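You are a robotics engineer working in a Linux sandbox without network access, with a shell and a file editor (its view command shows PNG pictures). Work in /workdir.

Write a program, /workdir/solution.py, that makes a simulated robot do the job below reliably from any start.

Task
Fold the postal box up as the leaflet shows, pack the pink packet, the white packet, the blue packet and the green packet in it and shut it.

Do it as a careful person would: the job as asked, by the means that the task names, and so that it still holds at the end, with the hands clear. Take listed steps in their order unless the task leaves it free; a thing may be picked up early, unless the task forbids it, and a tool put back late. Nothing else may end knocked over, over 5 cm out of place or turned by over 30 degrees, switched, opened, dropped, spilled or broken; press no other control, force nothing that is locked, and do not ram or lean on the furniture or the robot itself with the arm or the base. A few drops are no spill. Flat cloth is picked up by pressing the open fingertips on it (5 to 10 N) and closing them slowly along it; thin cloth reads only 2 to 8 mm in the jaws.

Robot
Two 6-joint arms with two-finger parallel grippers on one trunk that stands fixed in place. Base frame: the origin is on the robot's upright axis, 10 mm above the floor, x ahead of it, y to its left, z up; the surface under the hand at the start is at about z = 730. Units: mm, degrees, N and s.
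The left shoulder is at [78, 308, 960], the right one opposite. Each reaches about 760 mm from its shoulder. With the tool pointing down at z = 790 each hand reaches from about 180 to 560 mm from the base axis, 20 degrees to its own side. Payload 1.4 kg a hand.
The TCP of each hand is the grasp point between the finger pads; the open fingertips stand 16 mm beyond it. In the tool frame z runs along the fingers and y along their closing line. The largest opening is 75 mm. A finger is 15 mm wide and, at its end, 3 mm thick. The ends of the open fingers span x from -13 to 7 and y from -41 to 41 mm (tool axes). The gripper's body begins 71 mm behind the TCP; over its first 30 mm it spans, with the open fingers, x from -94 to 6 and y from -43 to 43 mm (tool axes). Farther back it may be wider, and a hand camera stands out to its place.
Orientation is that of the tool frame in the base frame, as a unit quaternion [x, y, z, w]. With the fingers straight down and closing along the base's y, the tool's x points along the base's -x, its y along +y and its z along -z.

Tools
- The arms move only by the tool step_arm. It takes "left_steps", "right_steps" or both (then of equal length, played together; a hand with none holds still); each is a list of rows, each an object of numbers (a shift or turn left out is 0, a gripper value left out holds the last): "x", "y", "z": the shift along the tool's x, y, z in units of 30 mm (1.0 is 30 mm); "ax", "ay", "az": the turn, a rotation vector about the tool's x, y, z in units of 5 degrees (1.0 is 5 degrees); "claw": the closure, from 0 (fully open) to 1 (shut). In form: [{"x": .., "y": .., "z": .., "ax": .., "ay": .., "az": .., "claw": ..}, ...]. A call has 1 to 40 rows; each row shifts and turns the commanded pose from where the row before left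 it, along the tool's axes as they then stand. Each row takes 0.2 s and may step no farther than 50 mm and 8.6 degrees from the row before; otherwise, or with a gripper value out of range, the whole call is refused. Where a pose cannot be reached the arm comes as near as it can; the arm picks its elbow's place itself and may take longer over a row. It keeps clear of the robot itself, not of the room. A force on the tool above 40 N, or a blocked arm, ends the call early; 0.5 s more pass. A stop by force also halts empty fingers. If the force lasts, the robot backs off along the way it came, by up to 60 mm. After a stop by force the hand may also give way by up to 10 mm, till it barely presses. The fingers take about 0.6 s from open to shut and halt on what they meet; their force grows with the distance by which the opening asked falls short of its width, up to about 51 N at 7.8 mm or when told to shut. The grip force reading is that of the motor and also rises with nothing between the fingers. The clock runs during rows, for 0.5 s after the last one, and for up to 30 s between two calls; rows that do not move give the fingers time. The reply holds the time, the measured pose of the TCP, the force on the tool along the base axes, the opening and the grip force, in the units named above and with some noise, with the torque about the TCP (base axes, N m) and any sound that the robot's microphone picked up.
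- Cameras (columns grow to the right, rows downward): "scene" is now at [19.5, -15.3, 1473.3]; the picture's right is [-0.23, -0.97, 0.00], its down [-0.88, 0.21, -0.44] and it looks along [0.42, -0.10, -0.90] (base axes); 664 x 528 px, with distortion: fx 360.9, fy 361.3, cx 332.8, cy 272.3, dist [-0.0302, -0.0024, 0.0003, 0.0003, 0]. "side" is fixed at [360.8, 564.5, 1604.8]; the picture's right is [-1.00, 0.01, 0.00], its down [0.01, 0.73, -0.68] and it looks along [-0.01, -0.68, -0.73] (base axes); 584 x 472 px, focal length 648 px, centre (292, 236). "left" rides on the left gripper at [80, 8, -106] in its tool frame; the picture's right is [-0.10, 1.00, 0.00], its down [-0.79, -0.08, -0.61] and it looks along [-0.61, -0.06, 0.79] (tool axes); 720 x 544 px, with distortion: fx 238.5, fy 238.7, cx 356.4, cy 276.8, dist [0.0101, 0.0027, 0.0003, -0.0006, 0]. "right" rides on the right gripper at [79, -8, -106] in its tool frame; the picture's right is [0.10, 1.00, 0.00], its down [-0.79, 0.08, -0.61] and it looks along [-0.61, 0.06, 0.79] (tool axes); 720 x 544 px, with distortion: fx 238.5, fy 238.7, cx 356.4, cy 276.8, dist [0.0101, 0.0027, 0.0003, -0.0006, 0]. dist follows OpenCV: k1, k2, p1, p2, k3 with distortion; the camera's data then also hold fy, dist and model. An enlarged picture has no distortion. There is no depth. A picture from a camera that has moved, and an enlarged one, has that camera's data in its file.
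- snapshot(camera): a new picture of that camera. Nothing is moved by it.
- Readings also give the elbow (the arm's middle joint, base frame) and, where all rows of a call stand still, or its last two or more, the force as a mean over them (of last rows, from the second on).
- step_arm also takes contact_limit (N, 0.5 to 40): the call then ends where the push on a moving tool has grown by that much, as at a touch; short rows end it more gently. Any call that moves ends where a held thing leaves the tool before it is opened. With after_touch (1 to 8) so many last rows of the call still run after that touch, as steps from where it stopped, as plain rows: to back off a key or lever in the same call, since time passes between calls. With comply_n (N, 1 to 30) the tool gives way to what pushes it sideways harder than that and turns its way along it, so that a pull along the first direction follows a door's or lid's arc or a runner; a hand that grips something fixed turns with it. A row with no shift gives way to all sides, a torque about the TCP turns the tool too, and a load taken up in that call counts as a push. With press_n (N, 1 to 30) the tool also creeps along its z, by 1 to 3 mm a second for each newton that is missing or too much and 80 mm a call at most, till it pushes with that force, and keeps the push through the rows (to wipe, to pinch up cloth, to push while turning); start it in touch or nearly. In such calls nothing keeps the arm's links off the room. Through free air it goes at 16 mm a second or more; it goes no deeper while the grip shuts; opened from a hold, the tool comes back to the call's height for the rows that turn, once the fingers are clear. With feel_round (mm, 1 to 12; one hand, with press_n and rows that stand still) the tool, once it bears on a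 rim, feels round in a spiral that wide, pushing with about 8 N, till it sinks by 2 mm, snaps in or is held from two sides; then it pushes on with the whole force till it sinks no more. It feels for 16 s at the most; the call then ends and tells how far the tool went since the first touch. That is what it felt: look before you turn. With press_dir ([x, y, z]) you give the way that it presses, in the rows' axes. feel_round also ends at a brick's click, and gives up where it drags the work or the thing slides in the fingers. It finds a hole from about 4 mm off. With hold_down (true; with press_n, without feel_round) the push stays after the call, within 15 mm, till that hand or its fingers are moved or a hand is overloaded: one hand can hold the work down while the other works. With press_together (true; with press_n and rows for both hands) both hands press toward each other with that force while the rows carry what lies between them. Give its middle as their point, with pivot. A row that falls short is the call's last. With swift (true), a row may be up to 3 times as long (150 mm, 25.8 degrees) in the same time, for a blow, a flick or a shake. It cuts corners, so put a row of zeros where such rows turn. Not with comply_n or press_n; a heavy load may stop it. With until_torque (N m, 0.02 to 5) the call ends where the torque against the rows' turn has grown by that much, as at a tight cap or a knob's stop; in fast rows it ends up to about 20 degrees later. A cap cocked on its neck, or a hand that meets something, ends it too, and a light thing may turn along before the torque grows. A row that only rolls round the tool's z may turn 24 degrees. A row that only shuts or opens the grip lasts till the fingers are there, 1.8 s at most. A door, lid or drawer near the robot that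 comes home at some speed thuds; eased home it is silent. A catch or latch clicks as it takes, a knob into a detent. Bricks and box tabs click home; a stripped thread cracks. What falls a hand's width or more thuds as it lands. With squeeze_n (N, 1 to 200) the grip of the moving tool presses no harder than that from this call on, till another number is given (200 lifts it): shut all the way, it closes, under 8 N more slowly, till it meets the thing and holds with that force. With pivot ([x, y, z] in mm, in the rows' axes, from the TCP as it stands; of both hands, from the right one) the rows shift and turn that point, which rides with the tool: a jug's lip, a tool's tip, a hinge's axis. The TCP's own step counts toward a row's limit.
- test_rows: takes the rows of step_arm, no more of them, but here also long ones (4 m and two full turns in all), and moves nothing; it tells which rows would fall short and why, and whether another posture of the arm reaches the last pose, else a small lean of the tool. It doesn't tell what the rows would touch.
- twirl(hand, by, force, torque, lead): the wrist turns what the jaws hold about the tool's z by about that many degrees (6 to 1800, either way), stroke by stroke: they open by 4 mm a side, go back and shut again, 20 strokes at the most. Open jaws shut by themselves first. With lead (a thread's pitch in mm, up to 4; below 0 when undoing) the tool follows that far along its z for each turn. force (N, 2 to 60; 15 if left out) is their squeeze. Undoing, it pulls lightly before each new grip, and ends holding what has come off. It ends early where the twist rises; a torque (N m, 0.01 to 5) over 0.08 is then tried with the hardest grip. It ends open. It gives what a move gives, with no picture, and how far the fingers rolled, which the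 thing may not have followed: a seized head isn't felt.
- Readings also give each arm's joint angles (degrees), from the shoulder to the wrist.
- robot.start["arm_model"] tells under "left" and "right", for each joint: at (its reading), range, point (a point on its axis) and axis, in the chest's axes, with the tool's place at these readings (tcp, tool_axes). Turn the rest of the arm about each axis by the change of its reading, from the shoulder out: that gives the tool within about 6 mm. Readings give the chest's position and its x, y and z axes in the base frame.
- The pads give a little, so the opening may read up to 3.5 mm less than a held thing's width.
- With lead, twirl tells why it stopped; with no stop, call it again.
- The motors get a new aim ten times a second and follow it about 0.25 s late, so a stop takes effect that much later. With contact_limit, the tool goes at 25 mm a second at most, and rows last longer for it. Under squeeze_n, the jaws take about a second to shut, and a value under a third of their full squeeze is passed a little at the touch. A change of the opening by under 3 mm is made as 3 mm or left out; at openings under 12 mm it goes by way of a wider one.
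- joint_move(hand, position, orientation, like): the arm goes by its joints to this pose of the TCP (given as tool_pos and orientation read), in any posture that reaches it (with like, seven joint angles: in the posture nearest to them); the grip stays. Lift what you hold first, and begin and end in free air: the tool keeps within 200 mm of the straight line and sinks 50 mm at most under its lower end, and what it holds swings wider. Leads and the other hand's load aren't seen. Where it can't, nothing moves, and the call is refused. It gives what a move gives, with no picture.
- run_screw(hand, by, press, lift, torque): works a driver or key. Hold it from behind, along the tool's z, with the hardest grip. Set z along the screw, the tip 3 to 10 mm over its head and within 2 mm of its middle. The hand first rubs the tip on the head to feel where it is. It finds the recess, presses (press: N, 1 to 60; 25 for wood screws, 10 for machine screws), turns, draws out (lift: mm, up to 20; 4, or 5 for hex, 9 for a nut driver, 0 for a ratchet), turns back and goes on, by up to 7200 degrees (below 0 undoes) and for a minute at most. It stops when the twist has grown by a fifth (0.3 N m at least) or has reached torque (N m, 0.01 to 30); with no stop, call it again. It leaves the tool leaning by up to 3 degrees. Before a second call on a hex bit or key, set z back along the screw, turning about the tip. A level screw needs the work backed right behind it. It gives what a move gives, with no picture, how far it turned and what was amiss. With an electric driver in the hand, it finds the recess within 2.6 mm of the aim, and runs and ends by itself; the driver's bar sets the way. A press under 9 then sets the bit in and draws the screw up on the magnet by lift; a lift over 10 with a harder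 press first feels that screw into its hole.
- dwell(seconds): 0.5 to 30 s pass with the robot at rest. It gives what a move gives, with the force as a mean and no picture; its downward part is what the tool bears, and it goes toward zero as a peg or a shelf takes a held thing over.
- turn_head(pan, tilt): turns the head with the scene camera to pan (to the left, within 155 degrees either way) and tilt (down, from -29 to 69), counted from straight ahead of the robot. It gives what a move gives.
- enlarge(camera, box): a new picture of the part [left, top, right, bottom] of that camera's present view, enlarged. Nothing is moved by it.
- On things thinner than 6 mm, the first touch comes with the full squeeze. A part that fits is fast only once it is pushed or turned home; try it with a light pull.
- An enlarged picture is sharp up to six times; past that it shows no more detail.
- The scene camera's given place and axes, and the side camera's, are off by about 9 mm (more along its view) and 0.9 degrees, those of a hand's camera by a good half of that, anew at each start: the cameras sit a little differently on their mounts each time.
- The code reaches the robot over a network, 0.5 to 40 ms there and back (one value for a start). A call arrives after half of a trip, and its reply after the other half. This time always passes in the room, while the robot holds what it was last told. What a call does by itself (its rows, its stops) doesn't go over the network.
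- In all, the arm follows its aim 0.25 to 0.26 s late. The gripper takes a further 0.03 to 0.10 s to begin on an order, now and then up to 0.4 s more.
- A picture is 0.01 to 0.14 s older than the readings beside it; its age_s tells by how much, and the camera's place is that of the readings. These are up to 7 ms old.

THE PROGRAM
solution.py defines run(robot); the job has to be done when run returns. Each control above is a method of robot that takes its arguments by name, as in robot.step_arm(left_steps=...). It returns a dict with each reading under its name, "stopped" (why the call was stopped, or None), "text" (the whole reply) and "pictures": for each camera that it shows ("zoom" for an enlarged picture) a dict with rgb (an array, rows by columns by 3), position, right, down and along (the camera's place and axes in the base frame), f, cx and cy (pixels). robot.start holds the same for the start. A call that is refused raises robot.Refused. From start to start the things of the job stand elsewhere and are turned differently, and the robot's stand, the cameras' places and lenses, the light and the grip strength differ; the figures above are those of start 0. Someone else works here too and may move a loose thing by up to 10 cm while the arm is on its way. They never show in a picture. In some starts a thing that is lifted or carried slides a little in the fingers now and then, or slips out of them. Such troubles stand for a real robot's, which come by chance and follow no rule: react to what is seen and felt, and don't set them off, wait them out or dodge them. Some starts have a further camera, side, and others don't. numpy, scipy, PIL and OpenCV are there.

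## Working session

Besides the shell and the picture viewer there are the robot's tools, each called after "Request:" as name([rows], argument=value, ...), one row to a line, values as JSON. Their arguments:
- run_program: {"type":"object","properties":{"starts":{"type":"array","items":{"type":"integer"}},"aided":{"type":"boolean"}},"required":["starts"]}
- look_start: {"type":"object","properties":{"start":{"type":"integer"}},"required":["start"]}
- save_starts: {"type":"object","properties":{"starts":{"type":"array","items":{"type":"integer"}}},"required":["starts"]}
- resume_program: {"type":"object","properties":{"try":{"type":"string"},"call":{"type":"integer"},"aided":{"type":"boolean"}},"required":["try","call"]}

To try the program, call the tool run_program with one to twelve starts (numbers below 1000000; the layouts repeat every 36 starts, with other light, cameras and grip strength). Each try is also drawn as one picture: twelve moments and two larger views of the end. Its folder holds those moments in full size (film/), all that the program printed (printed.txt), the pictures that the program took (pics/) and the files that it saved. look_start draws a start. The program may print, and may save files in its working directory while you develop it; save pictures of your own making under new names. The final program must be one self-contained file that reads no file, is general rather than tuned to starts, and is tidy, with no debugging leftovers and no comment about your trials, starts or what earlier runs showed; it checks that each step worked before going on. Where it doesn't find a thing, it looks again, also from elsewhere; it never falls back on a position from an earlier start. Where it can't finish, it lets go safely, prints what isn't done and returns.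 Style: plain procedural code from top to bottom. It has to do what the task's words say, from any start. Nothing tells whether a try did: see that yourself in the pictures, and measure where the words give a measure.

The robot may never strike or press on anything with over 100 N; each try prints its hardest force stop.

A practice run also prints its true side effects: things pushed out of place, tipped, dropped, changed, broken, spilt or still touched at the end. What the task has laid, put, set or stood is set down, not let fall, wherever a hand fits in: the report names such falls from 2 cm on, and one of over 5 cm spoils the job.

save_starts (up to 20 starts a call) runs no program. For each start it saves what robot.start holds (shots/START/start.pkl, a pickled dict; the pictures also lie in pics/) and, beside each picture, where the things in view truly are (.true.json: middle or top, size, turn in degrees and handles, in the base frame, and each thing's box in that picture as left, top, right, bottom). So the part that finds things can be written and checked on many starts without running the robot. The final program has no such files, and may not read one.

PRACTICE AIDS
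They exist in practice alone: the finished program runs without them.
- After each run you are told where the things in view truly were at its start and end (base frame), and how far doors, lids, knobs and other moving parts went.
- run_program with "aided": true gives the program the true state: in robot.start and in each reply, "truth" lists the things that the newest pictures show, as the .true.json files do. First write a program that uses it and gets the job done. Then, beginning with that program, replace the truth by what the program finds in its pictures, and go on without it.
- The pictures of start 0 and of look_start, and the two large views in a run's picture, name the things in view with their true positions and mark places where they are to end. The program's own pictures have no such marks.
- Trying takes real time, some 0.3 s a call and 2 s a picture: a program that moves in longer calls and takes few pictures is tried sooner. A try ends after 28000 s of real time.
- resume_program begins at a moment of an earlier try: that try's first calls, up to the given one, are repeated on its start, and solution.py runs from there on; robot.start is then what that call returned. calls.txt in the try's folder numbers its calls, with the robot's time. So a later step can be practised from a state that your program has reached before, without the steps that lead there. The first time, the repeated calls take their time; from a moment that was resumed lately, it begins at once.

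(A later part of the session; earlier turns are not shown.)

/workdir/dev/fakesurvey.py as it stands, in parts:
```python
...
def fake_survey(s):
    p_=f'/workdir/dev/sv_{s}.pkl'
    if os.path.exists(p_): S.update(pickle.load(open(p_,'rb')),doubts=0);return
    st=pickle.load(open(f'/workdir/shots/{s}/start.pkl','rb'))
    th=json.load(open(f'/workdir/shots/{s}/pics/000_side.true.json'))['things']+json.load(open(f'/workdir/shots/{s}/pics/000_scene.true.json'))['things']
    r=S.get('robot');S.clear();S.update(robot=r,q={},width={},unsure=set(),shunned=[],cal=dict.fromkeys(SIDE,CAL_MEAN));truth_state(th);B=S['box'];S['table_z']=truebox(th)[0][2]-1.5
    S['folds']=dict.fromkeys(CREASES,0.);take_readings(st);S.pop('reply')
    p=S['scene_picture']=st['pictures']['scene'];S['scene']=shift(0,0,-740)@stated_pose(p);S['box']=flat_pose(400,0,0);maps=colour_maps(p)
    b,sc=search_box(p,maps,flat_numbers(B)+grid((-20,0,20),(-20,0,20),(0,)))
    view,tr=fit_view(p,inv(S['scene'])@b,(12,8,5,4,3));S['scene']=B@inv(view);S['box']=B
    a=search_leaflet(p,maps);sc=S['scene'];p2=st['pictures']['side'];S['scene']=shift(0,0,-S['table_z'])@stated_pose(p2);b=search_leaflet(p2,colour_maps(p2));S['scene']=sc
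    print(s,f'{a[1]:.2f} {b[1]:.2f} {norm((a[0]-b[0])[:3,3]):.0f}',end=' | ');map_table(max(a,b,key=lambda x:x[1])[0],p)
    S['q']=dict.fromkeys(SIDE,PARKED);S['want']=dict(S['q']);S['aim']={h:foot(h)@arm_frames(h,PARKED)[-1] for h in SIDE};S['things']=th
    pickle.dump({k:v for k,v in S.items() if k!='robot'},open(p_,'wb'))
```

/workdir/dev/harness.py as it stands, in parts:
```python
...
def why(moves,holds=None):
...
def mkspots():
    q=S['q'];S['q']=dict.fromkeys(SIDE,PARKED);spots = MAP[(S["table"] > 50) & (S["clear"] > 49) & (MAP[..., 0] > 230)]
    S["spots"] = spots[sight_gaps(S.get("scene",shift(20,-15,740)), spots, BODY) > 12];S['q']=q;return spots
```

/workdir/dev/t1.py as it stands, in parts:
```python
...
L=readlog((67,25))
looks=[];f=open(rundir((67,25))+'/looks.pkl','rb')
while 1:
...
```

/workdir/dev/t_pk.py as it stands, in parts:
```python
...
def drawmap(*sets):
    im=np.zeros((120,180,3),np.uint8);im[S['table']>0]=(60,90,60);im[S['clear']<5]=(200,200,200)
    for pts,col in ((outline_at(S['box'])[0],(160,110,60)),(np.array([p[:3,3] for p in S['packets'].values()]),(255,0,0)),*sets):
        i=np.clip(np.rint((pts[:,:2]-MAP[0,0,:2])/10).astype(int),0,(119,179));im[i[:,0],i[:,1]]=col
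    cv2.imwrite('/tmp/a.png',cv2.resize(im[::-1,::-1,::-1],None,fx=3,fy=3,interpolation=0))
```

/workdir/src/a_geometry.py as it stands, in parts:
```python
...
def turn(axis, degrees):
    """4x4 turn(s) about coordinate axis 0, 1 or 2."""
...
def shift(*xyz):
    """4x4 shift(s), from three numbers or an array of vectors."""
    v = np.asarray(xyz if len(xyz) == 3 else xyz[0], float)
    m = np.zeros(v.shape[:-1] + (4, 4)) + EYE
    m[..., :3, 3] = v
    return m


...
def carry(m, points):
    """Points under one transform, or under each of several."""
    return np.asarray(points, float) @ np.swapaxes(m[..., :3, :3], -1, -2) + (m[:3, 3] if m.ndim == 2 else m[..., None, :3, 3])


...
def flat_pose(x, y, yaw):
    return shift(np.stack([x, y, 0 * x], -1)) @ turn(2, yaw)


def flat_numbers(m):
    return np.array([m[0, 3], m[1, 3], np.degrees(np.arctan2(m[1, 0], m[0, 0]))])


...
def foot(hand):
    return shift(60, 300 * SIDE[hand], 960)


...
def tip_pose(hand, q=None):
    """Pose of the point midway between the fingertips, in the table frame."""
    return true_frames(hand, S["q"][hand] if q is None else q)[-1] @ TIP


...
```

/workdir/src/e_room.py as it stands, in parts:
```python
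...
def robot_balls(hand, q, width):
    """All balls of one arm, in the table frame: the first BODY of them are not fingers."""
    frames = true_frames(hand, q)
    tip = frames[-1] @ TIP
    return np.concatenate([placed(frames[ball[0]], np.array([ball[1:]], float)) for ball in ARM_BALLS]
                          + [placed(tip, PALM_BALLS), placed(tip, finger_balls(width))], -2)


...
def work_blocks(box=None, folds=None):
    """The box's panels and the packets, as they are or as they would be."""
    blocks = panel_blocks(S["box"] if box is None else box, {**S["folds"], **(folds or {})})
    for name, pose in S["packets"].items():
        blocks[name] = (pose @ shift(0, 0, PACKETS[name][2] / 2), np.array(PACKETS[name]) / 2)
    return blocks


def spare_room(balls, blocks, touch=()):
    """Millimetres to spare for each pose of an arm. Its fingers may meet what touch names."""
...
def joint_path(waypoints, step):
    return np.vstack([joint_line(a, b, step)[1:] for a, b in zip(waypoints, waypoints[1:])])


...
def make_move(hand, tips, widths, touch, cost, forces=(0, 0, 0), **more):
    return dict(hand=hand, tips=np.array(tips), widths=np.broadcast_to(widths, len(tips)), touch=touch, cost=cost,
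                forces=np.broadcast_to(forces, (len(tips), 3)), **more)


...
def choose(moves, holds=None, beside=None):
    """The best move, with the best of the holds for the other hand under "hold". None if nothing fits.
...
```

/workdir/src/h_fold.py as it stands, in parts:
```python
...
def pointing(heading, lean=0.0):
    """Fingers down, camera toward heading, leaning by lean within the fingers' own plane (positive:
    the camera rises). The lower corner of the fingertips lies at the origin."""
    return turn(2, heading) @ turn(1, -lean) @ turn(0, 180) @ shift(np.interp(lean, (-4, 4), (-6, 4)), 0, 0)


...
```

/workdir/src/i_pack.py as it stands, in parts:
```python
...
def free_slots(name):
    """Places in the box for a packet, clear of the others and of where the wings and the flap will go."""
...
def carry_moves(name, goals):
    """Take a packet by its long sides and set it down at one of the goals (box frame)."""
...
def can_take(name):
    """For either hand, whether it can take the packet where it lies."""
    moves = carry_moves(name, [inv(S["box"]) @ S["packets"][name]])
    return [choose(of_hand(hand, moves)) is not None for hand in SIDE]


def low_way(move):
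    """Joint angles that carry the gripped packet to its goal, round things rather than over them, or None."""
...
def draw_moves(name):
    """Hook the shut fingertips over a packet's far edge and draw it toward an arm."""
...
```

View /workdir/runs/110_start176/film.png

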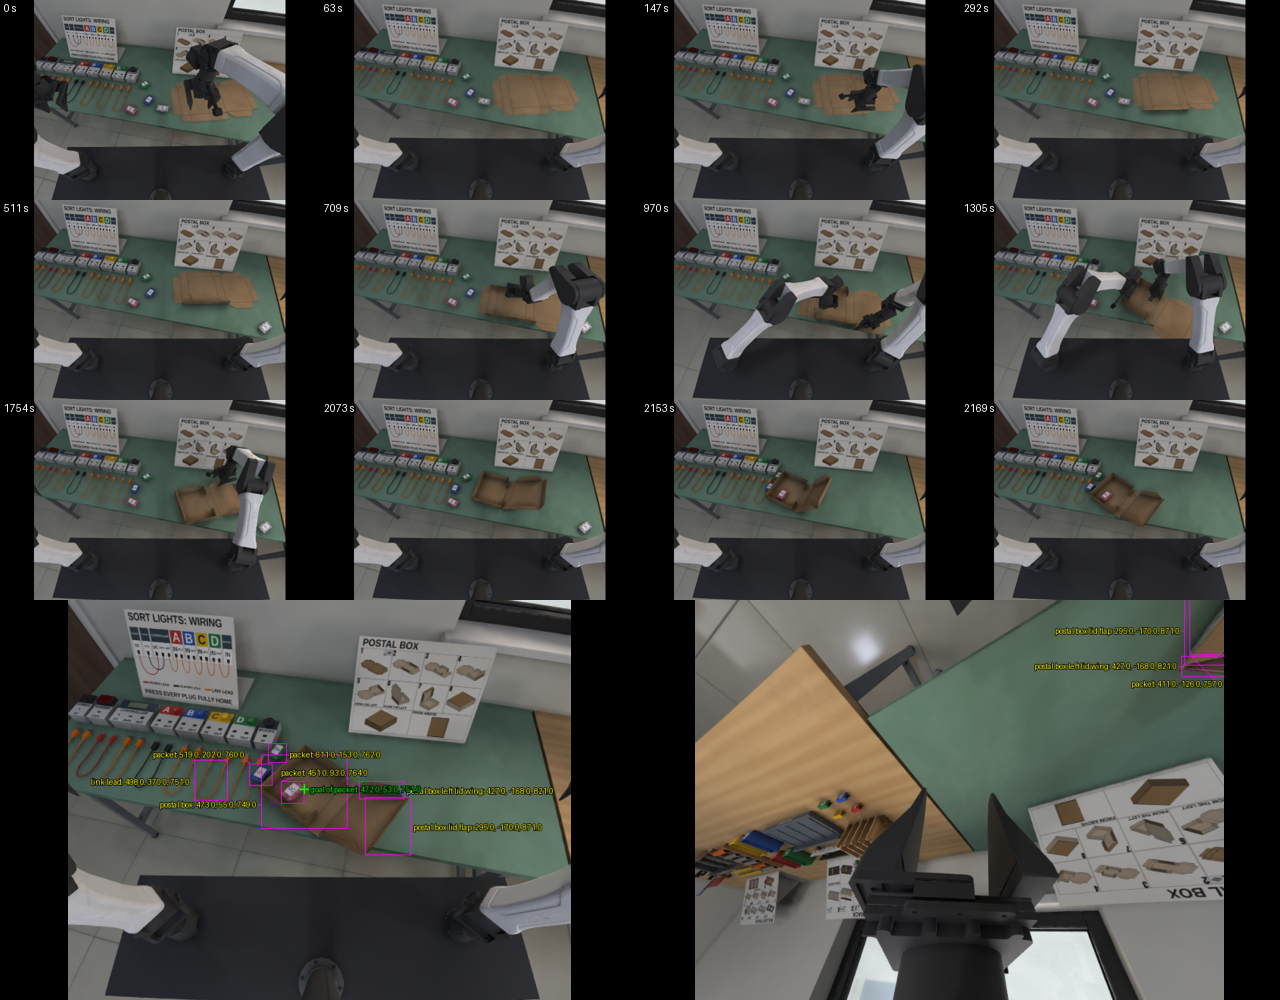

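```bash
cd /workdir && for d in runs/110_* runs/109_start11[67] runs/108_start110; do echo $d $(ls $d | wc -l); done 2>&1 | tr '\n' ';'; ls runs/*/looks.pkl | tr '\n' ' ' | sed 's#runs/##g;s#/looks.pkl##g'; echo; ls -d runs/*/ck_cal.pkl | tail -3; df -h /workdir /tmp | tail -2; dev/s 110 176 0 900;  dev/s 110 177 0 950; dev/s 110 236 0 950
```

```text
runs/110_start159 5;runs/110_start176 5;runs/110_start177 5;runs/110_start223 5;runs/110_start227 5;runs/110_start232 5;runs/110_start233 5;runs/110_start234 5;runs/110_start235 5;runs/110_start236 5;runs/110_start238 5;runs/110_start244 5;runs/109_start116 42;runs/109_start117 20;runs/108_start110 43;066_start25 067_start25 068_start25 069_start25 070_start25 071_start25 072_start25 073_start25 074_start25 075_start25 076_start25 077_start25 078_start25 079_start25 082_start25 083_start25 084_start25 085_start25 086_start25 087_start25 088_start25 089_start25 092_start62 093_start62 094_start62 098_start41 100_start48 102_start41 104_start41 105_start41 109_start159 
runs/108_start110/ck_cal.pkl
runs/108_start121/ck_cal.pkl
runs/109_start110/ck_cal.pkl
/dev/vda        252G   12G   70G  15% /
/dev/vda        252G   12G   70G  15% /
110_start176 blank 91 leaflet [684 -311 -95] 119 cal left 11 19 cal right 11 21 moved [1 0 -0] liftR34 RS 1; liftR34 RS 11; liftR33 RS 16; liftR30 RS 21; liftR26 RS 28; place[495 -276 91] 3 liftR19 RS 32; place[499 -276 91] 3 liftR18 RS 36; place[503 -277 91] 10 liftR18 RS 51; place[502 -277 91] 17 nipR24 RS 78; nipR36 RS 81; place[430 -190 78] 33 aside white [413 -21 80] right [240 -600 -59] 44 there white [4 1 0]  grip white right 43 41 way 67 18 put white 41 [3 -0 -0] tow RS 81; liftR56 LS 12; liftR56 LS 20; liftR56 STOPPED@339 stopped in row 8 right hand: the force on the tool passed its limit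 at 40 N the readings a LS 28; liftR54 LS 48/37; nipR51 LS 70; nipR56 LS 80; nipR55 LS 83; <0@423 733s>
 pushL22 LFE 78;  pushL37 RFE 78;  pushR40 LBE 86;  pushR21 RBE 87; <4@517 932s>
 LS 84; RS 81; liftR50 inner 14; pushL30 front 46 top 5/1 inner 20; place[430 -130 54] 18 aside blue [474 65 145] left [510 170 -16] 38 there blue [-1 -0 -0]  grip blue left 37 45 way 10 18 put blue 45 [-1 2 -0] tow  LS 84; leadL25 front 31 inner 21; rollL39 heard: click click seat 14 3 79 front 90 inner 102 LBE 89/84; <5@671 1295s>
 liftR36 flap 18 LBE 89/84; liftR41 flap 35 LBE 89/84; nipR54 flap 53 LBE 90/84; place[390 -210 102] 39 tow LS 89; liftR53 RW 2; liftR53 RW 16; liftR51 RW 27; liftR47 RW 39; nipR56 RW 76; nipR59 flap 56/52 RW 91; liftR55 LW 3; liftR55 LW 2; liftR48 LW 12; liftR49
110_start177 blank 49 leaflet [473 -452 -154] 130 cal left 10 35 cal right 11 24 moved [-0 -0 -0] liftR56 RS 18; liftR56 RS 28; liftR56 RS 40; nipR44 RS 60; nipR46 RS 83; liftR51 LS 16; liftR57 LS 24; liftR58 LS 43; nipR58 LS 62; nipR57 LS 83; <0@272 394s>
 place[390 -70 102] 15 aside white [494 -40 168] left [620 110 -18] 22 there white [-2 1 -179]  grip white left 22 41 way 16 19 put white 41 [-2 -1 -0] aside green [574 -224 132] right [650 -240 5] 38 there green [-2 -3 -0]  grip green right 37 41 way 24 19 put green 41 [-2 -0 -0] tow RS 83; leadL47 LFE 77;  place[390 -130 66] 39 tow LS 84; leadL54 RFE 78;  leadR44 LBE 84;  place[390 -70 96] 34 tow LS 84; leadR51 RBE 85; <4@422 977s>
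 place[370 -150 60] 35 tow LS 84; liftL46 inner 10; liftL47 inner 16/20; pushL41 front 45 top 9/1 inner 20/25 RBE 79/84; leadL24 front 31 top 50/55 inner 28/22; rollL32 heard: click click STOPPED@563 stopped in row 9 left hand: the force on the tool passed its limit at 58 N the readings ar seat 16 8 80 front 89 inner 102/98; <5@575 1307s>
 place[410 -70 78] 35 tow RS 89; liftR59 flap 14; liftR59 flap 25; liftR59 flap 40; nipR59 flap 59; place[390 -90 96] 36 tow RS 89; liftR49 STOPPED@673 out of reach approached as far as the arm can: row 5 row 5: the arm would meet the robots  STOPPED@674 out of reach approached as far as the arm can: row 1 row 1: the arm would meet the robots  RW 1; liftR45 STOPPED@683 out of reach approached as far as the arm can: row 5 row 5: the arm would meet the robots  STOPPED@684 out of reach approached as far as the arm can: row 1 row 1: the arm would meet the robots  RW 1; liftR31 STOPPED@693 out of reach approached as far as the arm can: row 5 row 5: the arm would meet the robots  STOPPED@694 out of reach approached as far as the arm can: row 1 row 1: the arm would meet the robots  RW 0; liftR29 STOPPED@703 out of reach approached as far as the arm can: row 5 row 5: the arm would meet the robots  RW 0; place[430 -70 84] 27 tow RS 89; liftR39 RW 2; liftR27 RW 17; liftR31 RW 27; liftR36 RW 37; nipR47 RW 68; nipR57 RW 86; liftR59 LW 0; liftR59 LW 16; liftR59 LW 26; liftR58 LW 42/38; nipR57 LW 82; nipR57 LW 93; <6@942 1978s>
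 leadR31
110_start236 blank 91 leaflet [651 -215 -123] 127 cal left 11 27 cal right 11 46 moved [-0 -0 -0] liftR56 RS 15; liftR56 RS 28; liftR56 RS 42; nipR56 RS 59; nipR56 RS 80; nipR56 RS 80; liftR53 LS 0; liftR53 LS 0; liftR49 LS 0; liftR43 LS 15; liftR43 LS 25; liftR43 LS 40; nipR47 LS 59; nipR47 LS 81; nipR54 LS 82; <0@363 610s>
 place[350 -110 96] 35 tow LS 82; pushL44 LFE 78;  place[470 -90 30] 39 tow LS 83; leadL54 RFE 79;  pushR40 LBE 82;  leadL52 RBE 82; <4@480 988s>
 LS 83; place[450 -210 66] 40 tow LS 83; liftR51 inner 12; liftR52 inner 17/23; pushL40 front 48 inner 20/24; place[430 10 66] 24 aside white [494 207 49] left [560 280 -2] 61 there white [1 0 0]  grip white left 60 41 way 25 18 put white 41 [-2 2 -1] tow  RS 81; leadL26 front 36 inner 22; rollL39 seat 13 3 78 heard: click click seat 13 3 79 front 90 inner 102; <5@666 1448s>
 liftR58 flap 9; liftR58 flap 24; liftR58 flap 39; nipR58 flap 56; place[530 -70 60] 41 tow RS 89; liftR59 RW 0; liftR59 RW 2; liftR50 RW 1; liftR43 RW 9; liftR37 RW 22; liftR39 RW 35; nipR49 RW 72; nipR55 RW 92; place[430 10 78] 46 tow RS 89; liftR59 LW 0; liftR59 LW 5; nipR58
```

```bash
cd /workdir && sed -n '1,/^def sight_gaps/p' src/e_room.py; sed -n '/^def joint_line/,/^def settle/p' src/e_room.py
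```

```text
# ---------------------------------------------------------------- room to move

# The robot as balls: (link, x, y, z, radius) for the arm, (x, y, z, radius) from the fingertips for the hand.
ARM_BALLS = [(1, 0, 0, 20, 50), (1, 0, 0, 105, 45), (1, 0, 0, 185, 45), (1, 0, 0, 264, 58), (2, 50, 0, 55, 52),
             (2, 115, 0, 60, 40), (2, 180, 0, 60, 38), (2, 245, 0, 60, 46), (3, 37, 0, 25, 40),
             (3, 74, 0, 60, 42), (3, 74, 0, 0, 38)]
PALM_BALLS = np.array([(-44, 0, -150, 31), (-44, 0, -122, 31), (-83, 0, -118, 18),
                       (10, 0, -138, 14), (45, 0, -138, 16), (87, 0, -136, 26)]
                      + [(x, y, -95, 19) for x in (-80, -44, -7) for y in (-30, 0, 30)], float)
BODY = len(ARM_BALLS) + len(PALM_BALLS)


def list_finger_balls():
    balls = []
    for depth in (1, 7, 14, 22, 31, 41, 52, 64, 76):
        radius = np.interp(depth, (0, 28, 70), (1, 3, 12))
        back = np.interp(depth, (0, 48, 60, 68), (-5, -48, -65, -92)) + radius
        for x in np.linspace(7 - radius, back, int((7 - radius - back) / (7 + radius)) + 2):
            balls += [(x, radius, -depth, radius), (x, -radius, -depth, radius)]
    return np.array(balls)


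FINGER_BALLS = list_finger_balls()
OUTER_BALLS = np.r_[3:BODY, BODY + np.flatnonzero(np.isin(FINGER_BALLS[:, 2], (-1, -41, -76)))]
PARKED = np.array([-45, 0, 85, 82, 90, 0.0])


def placed(pose, balls):
    centres = balls[..., :3] @ np.swapaxes(pose[..., :3, :3], -1, -2) + pose[..., None, :3, 3]
    return np.concatenate([centres, np.broadcast_to(balls[..., 3:], centres.shape[:-1] + (1,))], -1)


def finger_balls(width):
    return FINGER_BALLS + np.sign(FINGER_BALLS) * [0, 0.5, 0, 0] * np.asarray(width, float)[..., None, None]


def robot_balls(hand, q, width):
    """All balls of one arm, in the table frame: the first BODY of them are not fingers."""
    frames = true_frames(hand, q)
    tip = frames[-1] @ TIP
    return np.concatenate([placed(frames[ball[0]], np.array([ball[1:]], float)) for ball in ARM_BALLS]
                          + [placed(tip, PALM_BALLS), placed(tip, finger_balls(width))], -2)


def block_gaps(balls, pose, half):
    """Distance of each ball from a block with that middle pose and those half sizes."""
    beyond = np.abs((balls[..., :3] - pose[..., None, :3, 3]) @ pose[..., :3, :3]) - half
    outside = np.maximum(beyond, 0)
    return np.sqrt((outside * outside).sum(-1)) + np.minimum(beyond.max(-1), 0) - balls[..., 3]


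def ball_gaps(balls, others):
    """Distance of each ball from the nearest of the others."""
    others = others.reshape(-1, 4)
    gaps = cdist(balls.reshape(-1, 4)[:, :3], others[:, :3]) - others[:, 3]
    return gaps.min(1).reshape(balls.shape[:-1]) - balls[..., 3]


MAP = grid(np.arange(-200, 1000, 10), np.arange(-900, 900, 10), [0]).reshape(120, 180, 3)


def read_map(name, points):
    """How far points lie within the table's edge ("table"), or from what else stands on it ("clear")."""
    cells = np.clip(np.rint((points[..., :2] - MAP[0, 0, :2]) / 10).astype(int), 0, (119, 179))
    return S[name][cells[..., 0], cells[..., 1]]


def trunk_blocks():
    """The robot's shoulder plate and the mast of its head."""
    return [(shift(40, 0, 830 - S["table_z"]), (120, 430, 30)), (shift(-30, 0, 1200 - S["table_z"]), (50, 40, 350))]


def panel_blocks(box, folds):
    blocks = {}
    for name, pose in panel_poses(box, folds).items():
        outline = np.array(PANELS[name][3])
        low, high = outline.min(0), outline.max(0)
        blocks[name] = (pose @ shift(*(low + high) / 2, CARD / 2), np.r_[(high - low) / 2, CARD / 2])
    return blocks


def work_blocks(box=None, folds=None):
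    """The box's panels and the packets, as they are or as they would be."""
    blocks = panel_blocks(S["box"] if box is None else box, {**S["folds"], **(folds or {})})
    for name, pose in S["packets"].items():
        blocks[name] = (pose @ shift(0, 0, PACKETS[name][2] / 2), np.array(PACKETS[name]) / 2)
    return blocks


def spare_room(balls, blocks, touch=()):
    """Millimetres to spare for each pose of an arm. Its fingers may meet what touch names."""
    near = balls[..., 4:, :]
    own = norm(balls[..., 11:, None, :3] - balls[..., None, :3, :3], axis=-1).min(-1) - balls[..., 11:, 3] - 55
    spare = [own.min(-1)] + [block_gaps(near, *block).min(-1) - 8 for block in trunk_blocks() + S["obstacles"]]
    gaps = {name: block_gaps(near, *block) for name, block in blocks.items()}
    gaps["table"] = near[..., 2] - near[..., 3]
    for name, gap in gaps.items():
        spare.append(1.5 * gap[..., :BODY - 4].min(-1) - 3)
        if name not in touch:
            spare.append(3 * gap[..., BODY - 4:].min(-1) - 3)
    return np.min(spare, axis=0)


def sight_gaps(camera, points, count=len(ARM_BALLS)):
def joint_line(a, b, step):
    return np.linspace(a, b, int(np.abs((b - a) * [1, 1, 1, 0.7, 0.6, 0.6]).max() / step) + 2)


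def joint_path(waypoints, step):
    return np.vstack([joint_line(a, b, step)[1:] for a, b in zip(waypoints, waypoints[1:])])


def find_way(hand, goal):
    """Joint waypoints that take an arm to goal through free air, or None."""
    blocks, other = work_blocks(), OTHER[hand]
    others = robot_balls(other, np.array([S["q"][other], aimed_joints(other)]), S["width"][other])

    def spare(path):
        balls = robot_balls(hand, path, S["width"][hand])
        return np.minimum(spare_room(balls, blocks), ball_gaps(balls, others).min(-1) - 15)

    def free(a, b):
        path = joint_line(a, b, 1.5)
        from_ends = np.abs(path[:, None] - ends).max(-1)
        return (spare(path) > np.minimum((at_ends - 2 + 0.7 * from_ends).min(-1), 18)).all()

    ends = np.array([S["q"][hand], goal])
    at_ends = spare(ends)
    if free(*ends):
        return [goal]
    rng = np.random.default_rng(0)
    trees = [[ends[0]]], [[ends[1]]]
    for k in range(400):
        grown, facing = trees[k % 2], trees[1 - k % 2]
        branch = grown[rng.integers(len(grown))]
        q = branch[-1] + rng.uniform(0.3, 1.5) * rng.normal([0, -10, -6, 8, 0, 0], [8, 6, 8, 12, 8, 12])
        if joint_room(q) > 2 and q[1] > -35 and free(branch[-1], q):
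            grown.append(branch + [q])
            for rest in sorted(facing, key=lambda way: norm(way[-1] - q))[:2] + facing[-1:]:
                if free(q, rest[-1]):
                    return (grown[-1] + rest[::-1])[::1 - 2 * (k % 2)][1:]
    return None


def settle(hand):
```

```bash
cd /workdir && grep -A1 "^def draw_moves" dev/src_*/*.py | cut -c1-200; grep -H "draw " runs/*/o.txt | sed 's#runs/##;s#/o.txt##' | tr -s ' ' | cut -c1-110 | head -60
```

```text
dev/src_088/i_pack.py:def draw_moves(name):
dev/src_088/i_pack.py-    """Press the shut fingertips on a packet and draw it toward an arm."""
--
dev/src_090/i_pack.py:def draw_moves(name):
dev/src_090/i_pack.py-    """Press the shut fingertips on a packet and draw it toward an arm."""
--
dev/src_094/i_pack.py:def draw_moves(name):
dev/src_094/i_pack.py-    """Press the shut fingertips on a packet and draw it toward an arm."""
--
dev/src_098/i_pack.py:def draw_moves(name):
dev/src_098/i_pack.py-    """Hook the shut fingertips over a packet's far edge and draw it toward an arm."""
--
dev/src_108/i_pack.py:def draw_moves(name):
dev/src_108/i_pack.py-    """Hook the shut fingertips over a packet's far edge and draw it toward an arm."""
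--
dev/src_109/i_pack.py:def draw_moves(name):
dev/src_109/i_pack.py-    """Hook the shut fingertips over a packet's far edge and draw it toward an arm."""
--
dev/src_110/i_pack.py:def draw_moves(name):
dev/src_110/i_pack.py-    """Hook the shut fingertips over a packet's far edge and draw it toward an arm."""
090_start62:[1316] draw green 82.7 [ 707.5 40.6 -120. ] [ 612.8 143.6 -120. ]
090_start62:[1324] draw green 82.7 [ 711.3 39.5 -120. ] [ 616.4 142.4 -120. ]
090_start62:[1331] draw green 82.7 [ 710.1 39.2 -120. ] [ 615.3 142.3 -120. ]
090_start62:[1338] draw green 74.7 [ 718.4 35.3 -120. ] [ 623.8 138.4 -120. ]
090_start62:[1345] draw green 75.0 [ 718.3 35.3 -120. ] [ 623.7 138.4 -120. ]
090_start62:[1352] draw green 75.3 [ 718.2 35.4 -120. ] [ 623.6 138.5 -120. ]
090_start62:[1359] draw green 74.5 [ 718.5 35.2 -120. ] [ 623.8 138.3 -120. ]
090_start62:[1366] draw green 74.8 [ 718.4 35.3 -120. ] [ 623.7 138.4 -120. ]
090_start62:[1373] draw green 75.1 [ 718.3 35.4 -120. ] [ 623.6 138.5 -120. ]
090_start62:[1380] draw green 75.3 [ 718.2 35.3 -120. ] [ 623.6 138.5 -120. ]
103_start76:[1197] draw green 28.6 [714.3 -65.7 10.3] [ 719. -123.5 17. ]
103_start76:[1202] draw green 28.2 [714.9 -65.8 10.5] [ 719.6 -123.6 17. ]
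103_start76:[1206] draw green 28.6 [714.4 -65.8 10. ] [ 719.1 -123.6 17. ]
103_start76:[1210] draw green 28.7 [714.2 -65.8 10. ] [ 718.9 -123.6 17. ]
103_start76:[1214] draw green 28.5 [714.3 -65.3 11.4] [ 719.1 -123.1 17. ]
103_start76:[1218] draw green 28.6 [715. -65.6 9.6] [ 719.7 -123.4 17. ]
103_start76:[1222] draw green 29.1 [714.5 -65.4 9.1] [ 719.3 -123.2 17. ]
103_start76:[1226] draw green 28.2 [714.5 -65.7 11. ] [ 719.3 -123.5 17. ]
103_start76:[1230] draw green 28.5 [714.6 -65.8 10. ] [ 719.4 -123.6 17. ]
103_start76:[1234] draw green 28.6 [714.3 -65.8 10.1] [ 719. -123.7 17. ]
108_start112:[1070] draw green 42.5 [712.3 -63.3 9.6] [ 693.6 -168.6 17. ]
108_start112:[1085] draw green 33.6 [ 732.1 -102.5 72.6] [ 698.1 -164.8 17.7]
108_start112:[1099] draw green 34.6 [ 737.3 -144.5 69.5] [ 690.6 -115.3 14.5]
108_start112:[1103] draw green 34.7 [ 737. -144.3 69.1] [ 690.4 -115.2 14.5]
108_start121:[1045] draw blue 68.4 [649. -0.9 121.1] [603.8 68.7 11. ]
108_start122:[1052] draw blue 36.2 [678.5 78.2 104. ] [640.5 158.7 11. ]
108_start122:[1091] draw green 45.7 [653.4 6. 134. ] [602. -73.9 17. ]
109_start116:[1162] draw green 44.2 [602.7 -61.8 118.2] [ 581.7 -115.9 16. ]
109_start135:[966] draw blue 38.9 [647.9 97.3 -6.8] [604.4 112.3 12.4]
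109_start135:[971] draw blue 39.1 [648. 97.1 -7.7] [604.5 112.1 12.4]
109_start135:[975] draw blue 39.1 [648.3 97.1 -7.2] [604.8 112.1 12.4]
109_start135:[979] draw blue 39.0 [648.1 97.1 -7.3] [604.6 112.1 12.4]
109_start147:[506] draw green 3.4 [515.5 165.2 124.6] [521.1 155.7 18.4]
109_start147:[520] draw green 22.4 [548.7 134.7 149.2] [542. 139.2 14.6]
109_start167:[1006] draw green 46.9 [ 709.8 -253.8 152.4] [ 679.6 -227.6 17. ]
109_start167:[1021] draw green 46.7 [ 706.1 -216.2 137.3] [ 630.7 -273.9 18.4]
110_start159:[994] draw blue 55.9 [620.2 100.2 85.1] [556.4 105.4 10. ]
110_start227:[976] draw green 17.6 [659.9 -23.7 109.9] [657.4 -51.6 14.5]
110_start227:[990] draw green 44.7 [ 651.9 -109.6 112.9] [ 644.3 -112. 14.1]
110_start232:[971] draw pink 56.0 [669. 46. 81.6] [574.8 33.8 15. ]
110_start233:[1056] draw green 24.9 [696. 26.3 146.6] [661.9 111.7 17.7]
110_start233:[1071] draw green 30.7 [707.5 66.6 119.5] [673.5 139. 17.7]
110_start233:[1085] draw green 33.3 [713.2 106.8 113.6] [675.5 71. 14.5]
110_start233:[1099] draw green 45.9 [681.8 44.6 -0.3] [667.9 147.7 17. ]
110_start233:[1113] draw green 36.9 [703.8 89.1 116.8] [644. 58.9 17. ]
110_start233:[1127] draw green 56.8 [621. 42.4 119.1] [596.1 77.4 18.4]
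110_start233:[1141] draw green 42.8 [574.6 115.4 116.9] [556.5 106.9 14.6]
110_start234:[1045] draw green 70.4 [667.3 79.5 56.1] [589.4 133.9 18.4]
110_start235:[1129] draw pink 22.4 [ 723.4 -140.7 22.4] [ 715.3 -125.8 15. ]
110_start235:[1143] draw pink 6.0 [709.8 -97.6 11.2] [ 711.5 -140.6 12.5]
110_start235:[1157] draw pink 24.4 [ 715.3 -192.4 13.4] [ 708.3 -183.9 15. ]
110_start236:[1159] draw green 14.7 [731.8 97.3 172.6] [708.8 195.6 17.7]
110_start236:[1175] draw green -2.3 [750.8 140.9 121. ] [709. 62.3 14.8]
110_start238:[1001] draw blue 61.6 [ 690. -106.8 148. ] [ 645.5 -190.8 11. ]
```

```bash
cd /workdir/dev && cat t_pk.py; cat > q_.py <<'E'
from t_pk import *
exec(open('fakesurvey.py').read())
def mv(name,leans,rolls,skews,offs):
    start = inv(S["box"]) @ S["packets"][name];ms=[]
    for heading, lean, roll, skew,off in product((0, 180), leans, rolls, skews,offs):
        grip = shift(0, 0, 2.5 + abs(roll) * 0.55+max(-lean-42,0)) @ turn(0, roll) @ turn(2,heading)@shift(off,0,0)@pointing(0, lean) @ shift(lean / 8, 0, 0)
        grip[2, 3] -= lean / 8 * np.sin(np.radians(lean))
        take = start @ turn(2, skew) @ grip
        for h in SIDE: ms.append(make_move(h,shift(np.outer((35,0,0),(0,0,1)))@take,75,("table",name),0))
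    return choose(ms) is not None
out=[]
for s in range(36):
    S.clear();fake_survey(s);S['box']=flat_pose(300.,2000.,0.)
    for n,p in S['packets'].items():
        if mv(n,(-42,-28,-14,0,15,28),(0,-14,14),(0,-18,18),[0]): continue
        r=[]
        for h in SIDE:
            d=(p-foot(h))[:2,3];r+=[norm(d),abs((flat_numbers(p)[2]-np.degrees(np.arctan2(d[1],d[0]))+90)%180-90)]
        if r[2]<r[0]: r=r[2:]+r[:2]
        out.append((round(r[0]),f"{s}{n[0]} {r[0]:.0f}/{r[1]:.0f} {r[2]:.0f}/{r[3]:.0f} "+''.join('ny'[mv(n,*a)] for a in (((-42,-28),(0,-10,10),(0,-18,18,-36,36),[0]),((-48,-42,-28),(0,-10,10),(0,-18,18,-36,36),[0]),((-48,-42,-28),(0,-10,10),(0,-18,18,-36,36),[0,16])))))
print(' | '.join(x for _,x in sorted(out)))
E
python3 q_.py
```

```text
exec(open('/workdir/dev/harness.py').read())
def tp(things):
    out={}
    for t in things or []:
        if t['name']=='packet': out[min(PACKETS,key=lambda n:norm(np.sort(PACKETS[n])-np.sort(t['size'])))]=(S['T']@flat_pose(*t['centre'][:2],t['yaw']),t['centre'][2])
    return out
if __name__=='__main__':
  for d in sorted(glob.glob(f'/workdir/runs/{sys.argv[1]}')):
    r=tuple(d.split('/')[-1].split('_start'));load(r,'cal');P={}
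    th={int(l.split()[0][1:-1]):l.split()[2] for l in open(d+'/o.txt') if ' there ' in l}
    scene=None
    for n,c,k,rep_ in readlog(r):
        P.update(tp(rep_.get('truth')))
        if 'left_tool_pos' in rep_: take_readings(rep_)
        if c=='snapshot' and k['camera']=='scene': scene=rep_['pictures']['scene']
        if n in th:
            name=th[n];h=k['camera'];pic=rep_['pictures'][h]
            a,sa=search_packet(pic,camera_pose(h),colour_maps(pic),name);b,sb=search_packet(scene,S['scene'],colour_maps(scene),name)
            away=flat_pose(0.,0.,np.degrees(np.arctan2(*(P[name][0]-foot(h))[1::-1,3])))
            e=lambda m:np.r_[away[:2,:2].T@(m-P[name][0])[:2,3],(flat_numbers(inv(P[name][0])@m)[2]+90)%180-90].round()
            print(r[1],n,name,h,'reach',round(norm((P[name][0]-foot(h))[:2,3])),'hand',e(a),f'{sa:.2f}','scene',e(b),f'{sb:.2f}','q',S['q'][h].round(),'cam',(away[:3,:3].T@(camera_pose(h)-P[name][0])[:3,3]).round())
def drawmap(*sets):
    im=np.zeros((120,180,3),np.uint8);im[S['table']>0]=(60,90,60);im[S['clear']<5]=(200,200,200)
    for pts,col in ((outline_at(S['box'])[0],(160,110,60)),(np.array([p[:3,3] for p in S['packets'].values()]),(255,0,0)),*sets):
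        i=np.clip(np.rint((pts[:,:2]-MAP[0,0,:2])/10).astype(int),0,(119,179));im[i[:,0],i[:,1]]=col
    cv2.imwrite('/tmp/a.png',cv2.resize(im[::-1,::-1,::-1],None,fx=3,fy=3,interpolation=0))Traceback (most recent call last):
  File "/workdir/dev/q_.py", line 15, in <module>
    if mv(n,(-42,-28,-14,0,15,28),(0,-14,14),(0,-18,18),[0]): continue
       ~~^^^^^^^^^^^^^^^^^^^^^^^^^^^^^^^^^^^^^^^^^^^^^^^^^^^
  File "/workdir/dev/q_.py", line 10, in mv
    return choose(ms) is not None
           ~~~~~~^^^^
  File "/workdir/src/e_room.py", line 235, in choose
    own = within_reach(hand, moves, 240)
  File "/workdir/src/e_room.py", line 205, in within_reach
    found = [{**move, "path": path, "score": min(2 * room, 30) - move["cost"] - misgiving(hand, path)}
                                                                                ~~~~~~~~~^^^^^^^^^^^^
  File "/workdir/src/e_room.py", line 192, in misgiving
    return sum(9 * np.exp(-cdist(path, [q], "sqeuclidean").min() / 500) for arm, q in S["shunned"] if arm == hand)
                                                                                      ~^^^^^^^^^^^
KeyError: 'shunned'
```

```bash
cd /workdir/dev && sed -i "s/,doubts=0);return/,doubts=0,shunned=[],locked={});return/" fakesurvey.py && python3 q_.py
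```

```text
16p 663/77 706/51 nyy | 11g 668/84 696/44 nny | 23p 674/8 682/61 nyy | 31g 687/51 706/0 nyy | 19p 695/9 802/56 nny | 5g 698/35 720/85 nny | 4g 699/13 757/35 nny | 17g 700/13 728/62 nny | 26g 711/83 736/48 nnn | 20g 715/10 783/36 nnn
```

```bash
cd /workdir/dev && cat > cases.py <<'E'
# packing states rebuilt from run 110's truth
UP={**LOCKED,'back':29,'lid':0,'flap':56,'left wing':90,'right wing':90,'left back ear':85,'right back ear':85}
CASES={176:(32,(493,-69,72),{'pink':(406,177,61),'white':(240,-600,-59),'blue':(510,170,-16),'green':(599,100,126)}),
177:(33,(454,-33,73),{'pink':(604,1,-98),'white':(602,111,160),'blue':(591,-113,19),'green':(632,-239,5)}),
236:(20,(433,-3,76),{'pink':(406,28,166),'white':(463,-55,-14),'blue':(377,-35,166),'green':(742,85,173)})}
def case(k):
    s,b,p=CASES[k];fake_survey(s);mkspots();S['folds'].update(UP);S['locked']=LOCKED
    S['box']=flat_pose(*np.array(b,float));S['packets']={n:flat_pose(*np.array(v,float)) for n,v in p.items()}
E
cat > q_.py <<'E'
from t_pk import *
exec(open('fakesurvey.py').read());exec(open('cases.py').read())
case(176)
m=choose(carry_moves('white',free_slots('white')));print(m['hand'],m['score'],flat_numbers(m['goal']));S['packets'].pop('white');w=low_way(m)
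p=joint_path([m['path'][1],*w],.5);sp=spare_room(robot_balls('right',p,42),work_blocks())
print(carry(inv(S['box']),tip_pose('right',w)[:,:3,3]).round().astype(int).T[:,15:]);print(sp[30:].min(),sp[30:].argmin(),len(p))
case(177);print(can_take('pink'));why(carry_moves('pink',[inv(S['box'])@S['packets']['pink']]));why(carry_moves('pink',free_slots('pink')));why(draw_moves('pink'))
drawmap((S['spots'],(0,200,255)))
E
python3 q_.py
```

```text
right 57.75 [24. 44. 90.]
[[-478 -469 -460 -450 -441 -431 -421 -411 -400 -390 -380 -369 -358 -347 -334 -320 -305 -291 -281 -268 -254 -235 -214 -208 -203 -200 -198 -187 -176 -165 -154 -131 -120 -122 -112 -116  -91  -81  -55
   -45  -34  -24  -14   -4    5   15   24]
 [ -30  -35  -40  -45  -50  -54  -58  -62  -65  -68  -71  -74  -76 -103 -130 -157 -182 -183 -159 -159 -158 -182 -155 -129 -103  -78  -52  -50  -47  -44  -41  -59  -55  -29  -25    1  -15   -9  -23
   -17  -10   -3    4   12   20   28   37]
 [  18   18   18   18   18   18   18   18   18   18   58   68   80   80   80   80   80   68   58   44   44   44  129  129  129  129  129   99   80   80   68   68   58   58   58   58   44   28   28
    18   18   18   18   18   18   18   18]]
14.839652615131143 367 597
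[False, False]
why left reach 0 top [] room 0 best [] {} holds None
why right reach 2 top 7 room 0 best [] {'left side finger': 1, 'left side body': 1} holds None
why left reach 4 top -8 room 0 best [] {'right side body': 2, 'right back ear finger': 1, 'inner finger': 1} holds None
why right reach 9 top 7 room 0 best [] {'right side body': 3, 'left side body': 6} holds None
why left reach 52 top -15 room 0 best [] {'left side finger': 14, 'top finger': 10, 'white body': 1, 'front finger': 3, 'inner finger': 5, 'inner body': 5, 'table body': 3, 'left front ear finger': 6, 'front body': 5} holds None
why right reach 131 top -8 room 2 best -22 {'top finger': 23, 'left side body': 2, 'left side finger': 10, 'table body': 3, 'blue body': 2, 'left front ear finger': 5, 'inner finger': 7, 'front finger': 3, 'front body': 1, 'inner body': 4} holds None
```

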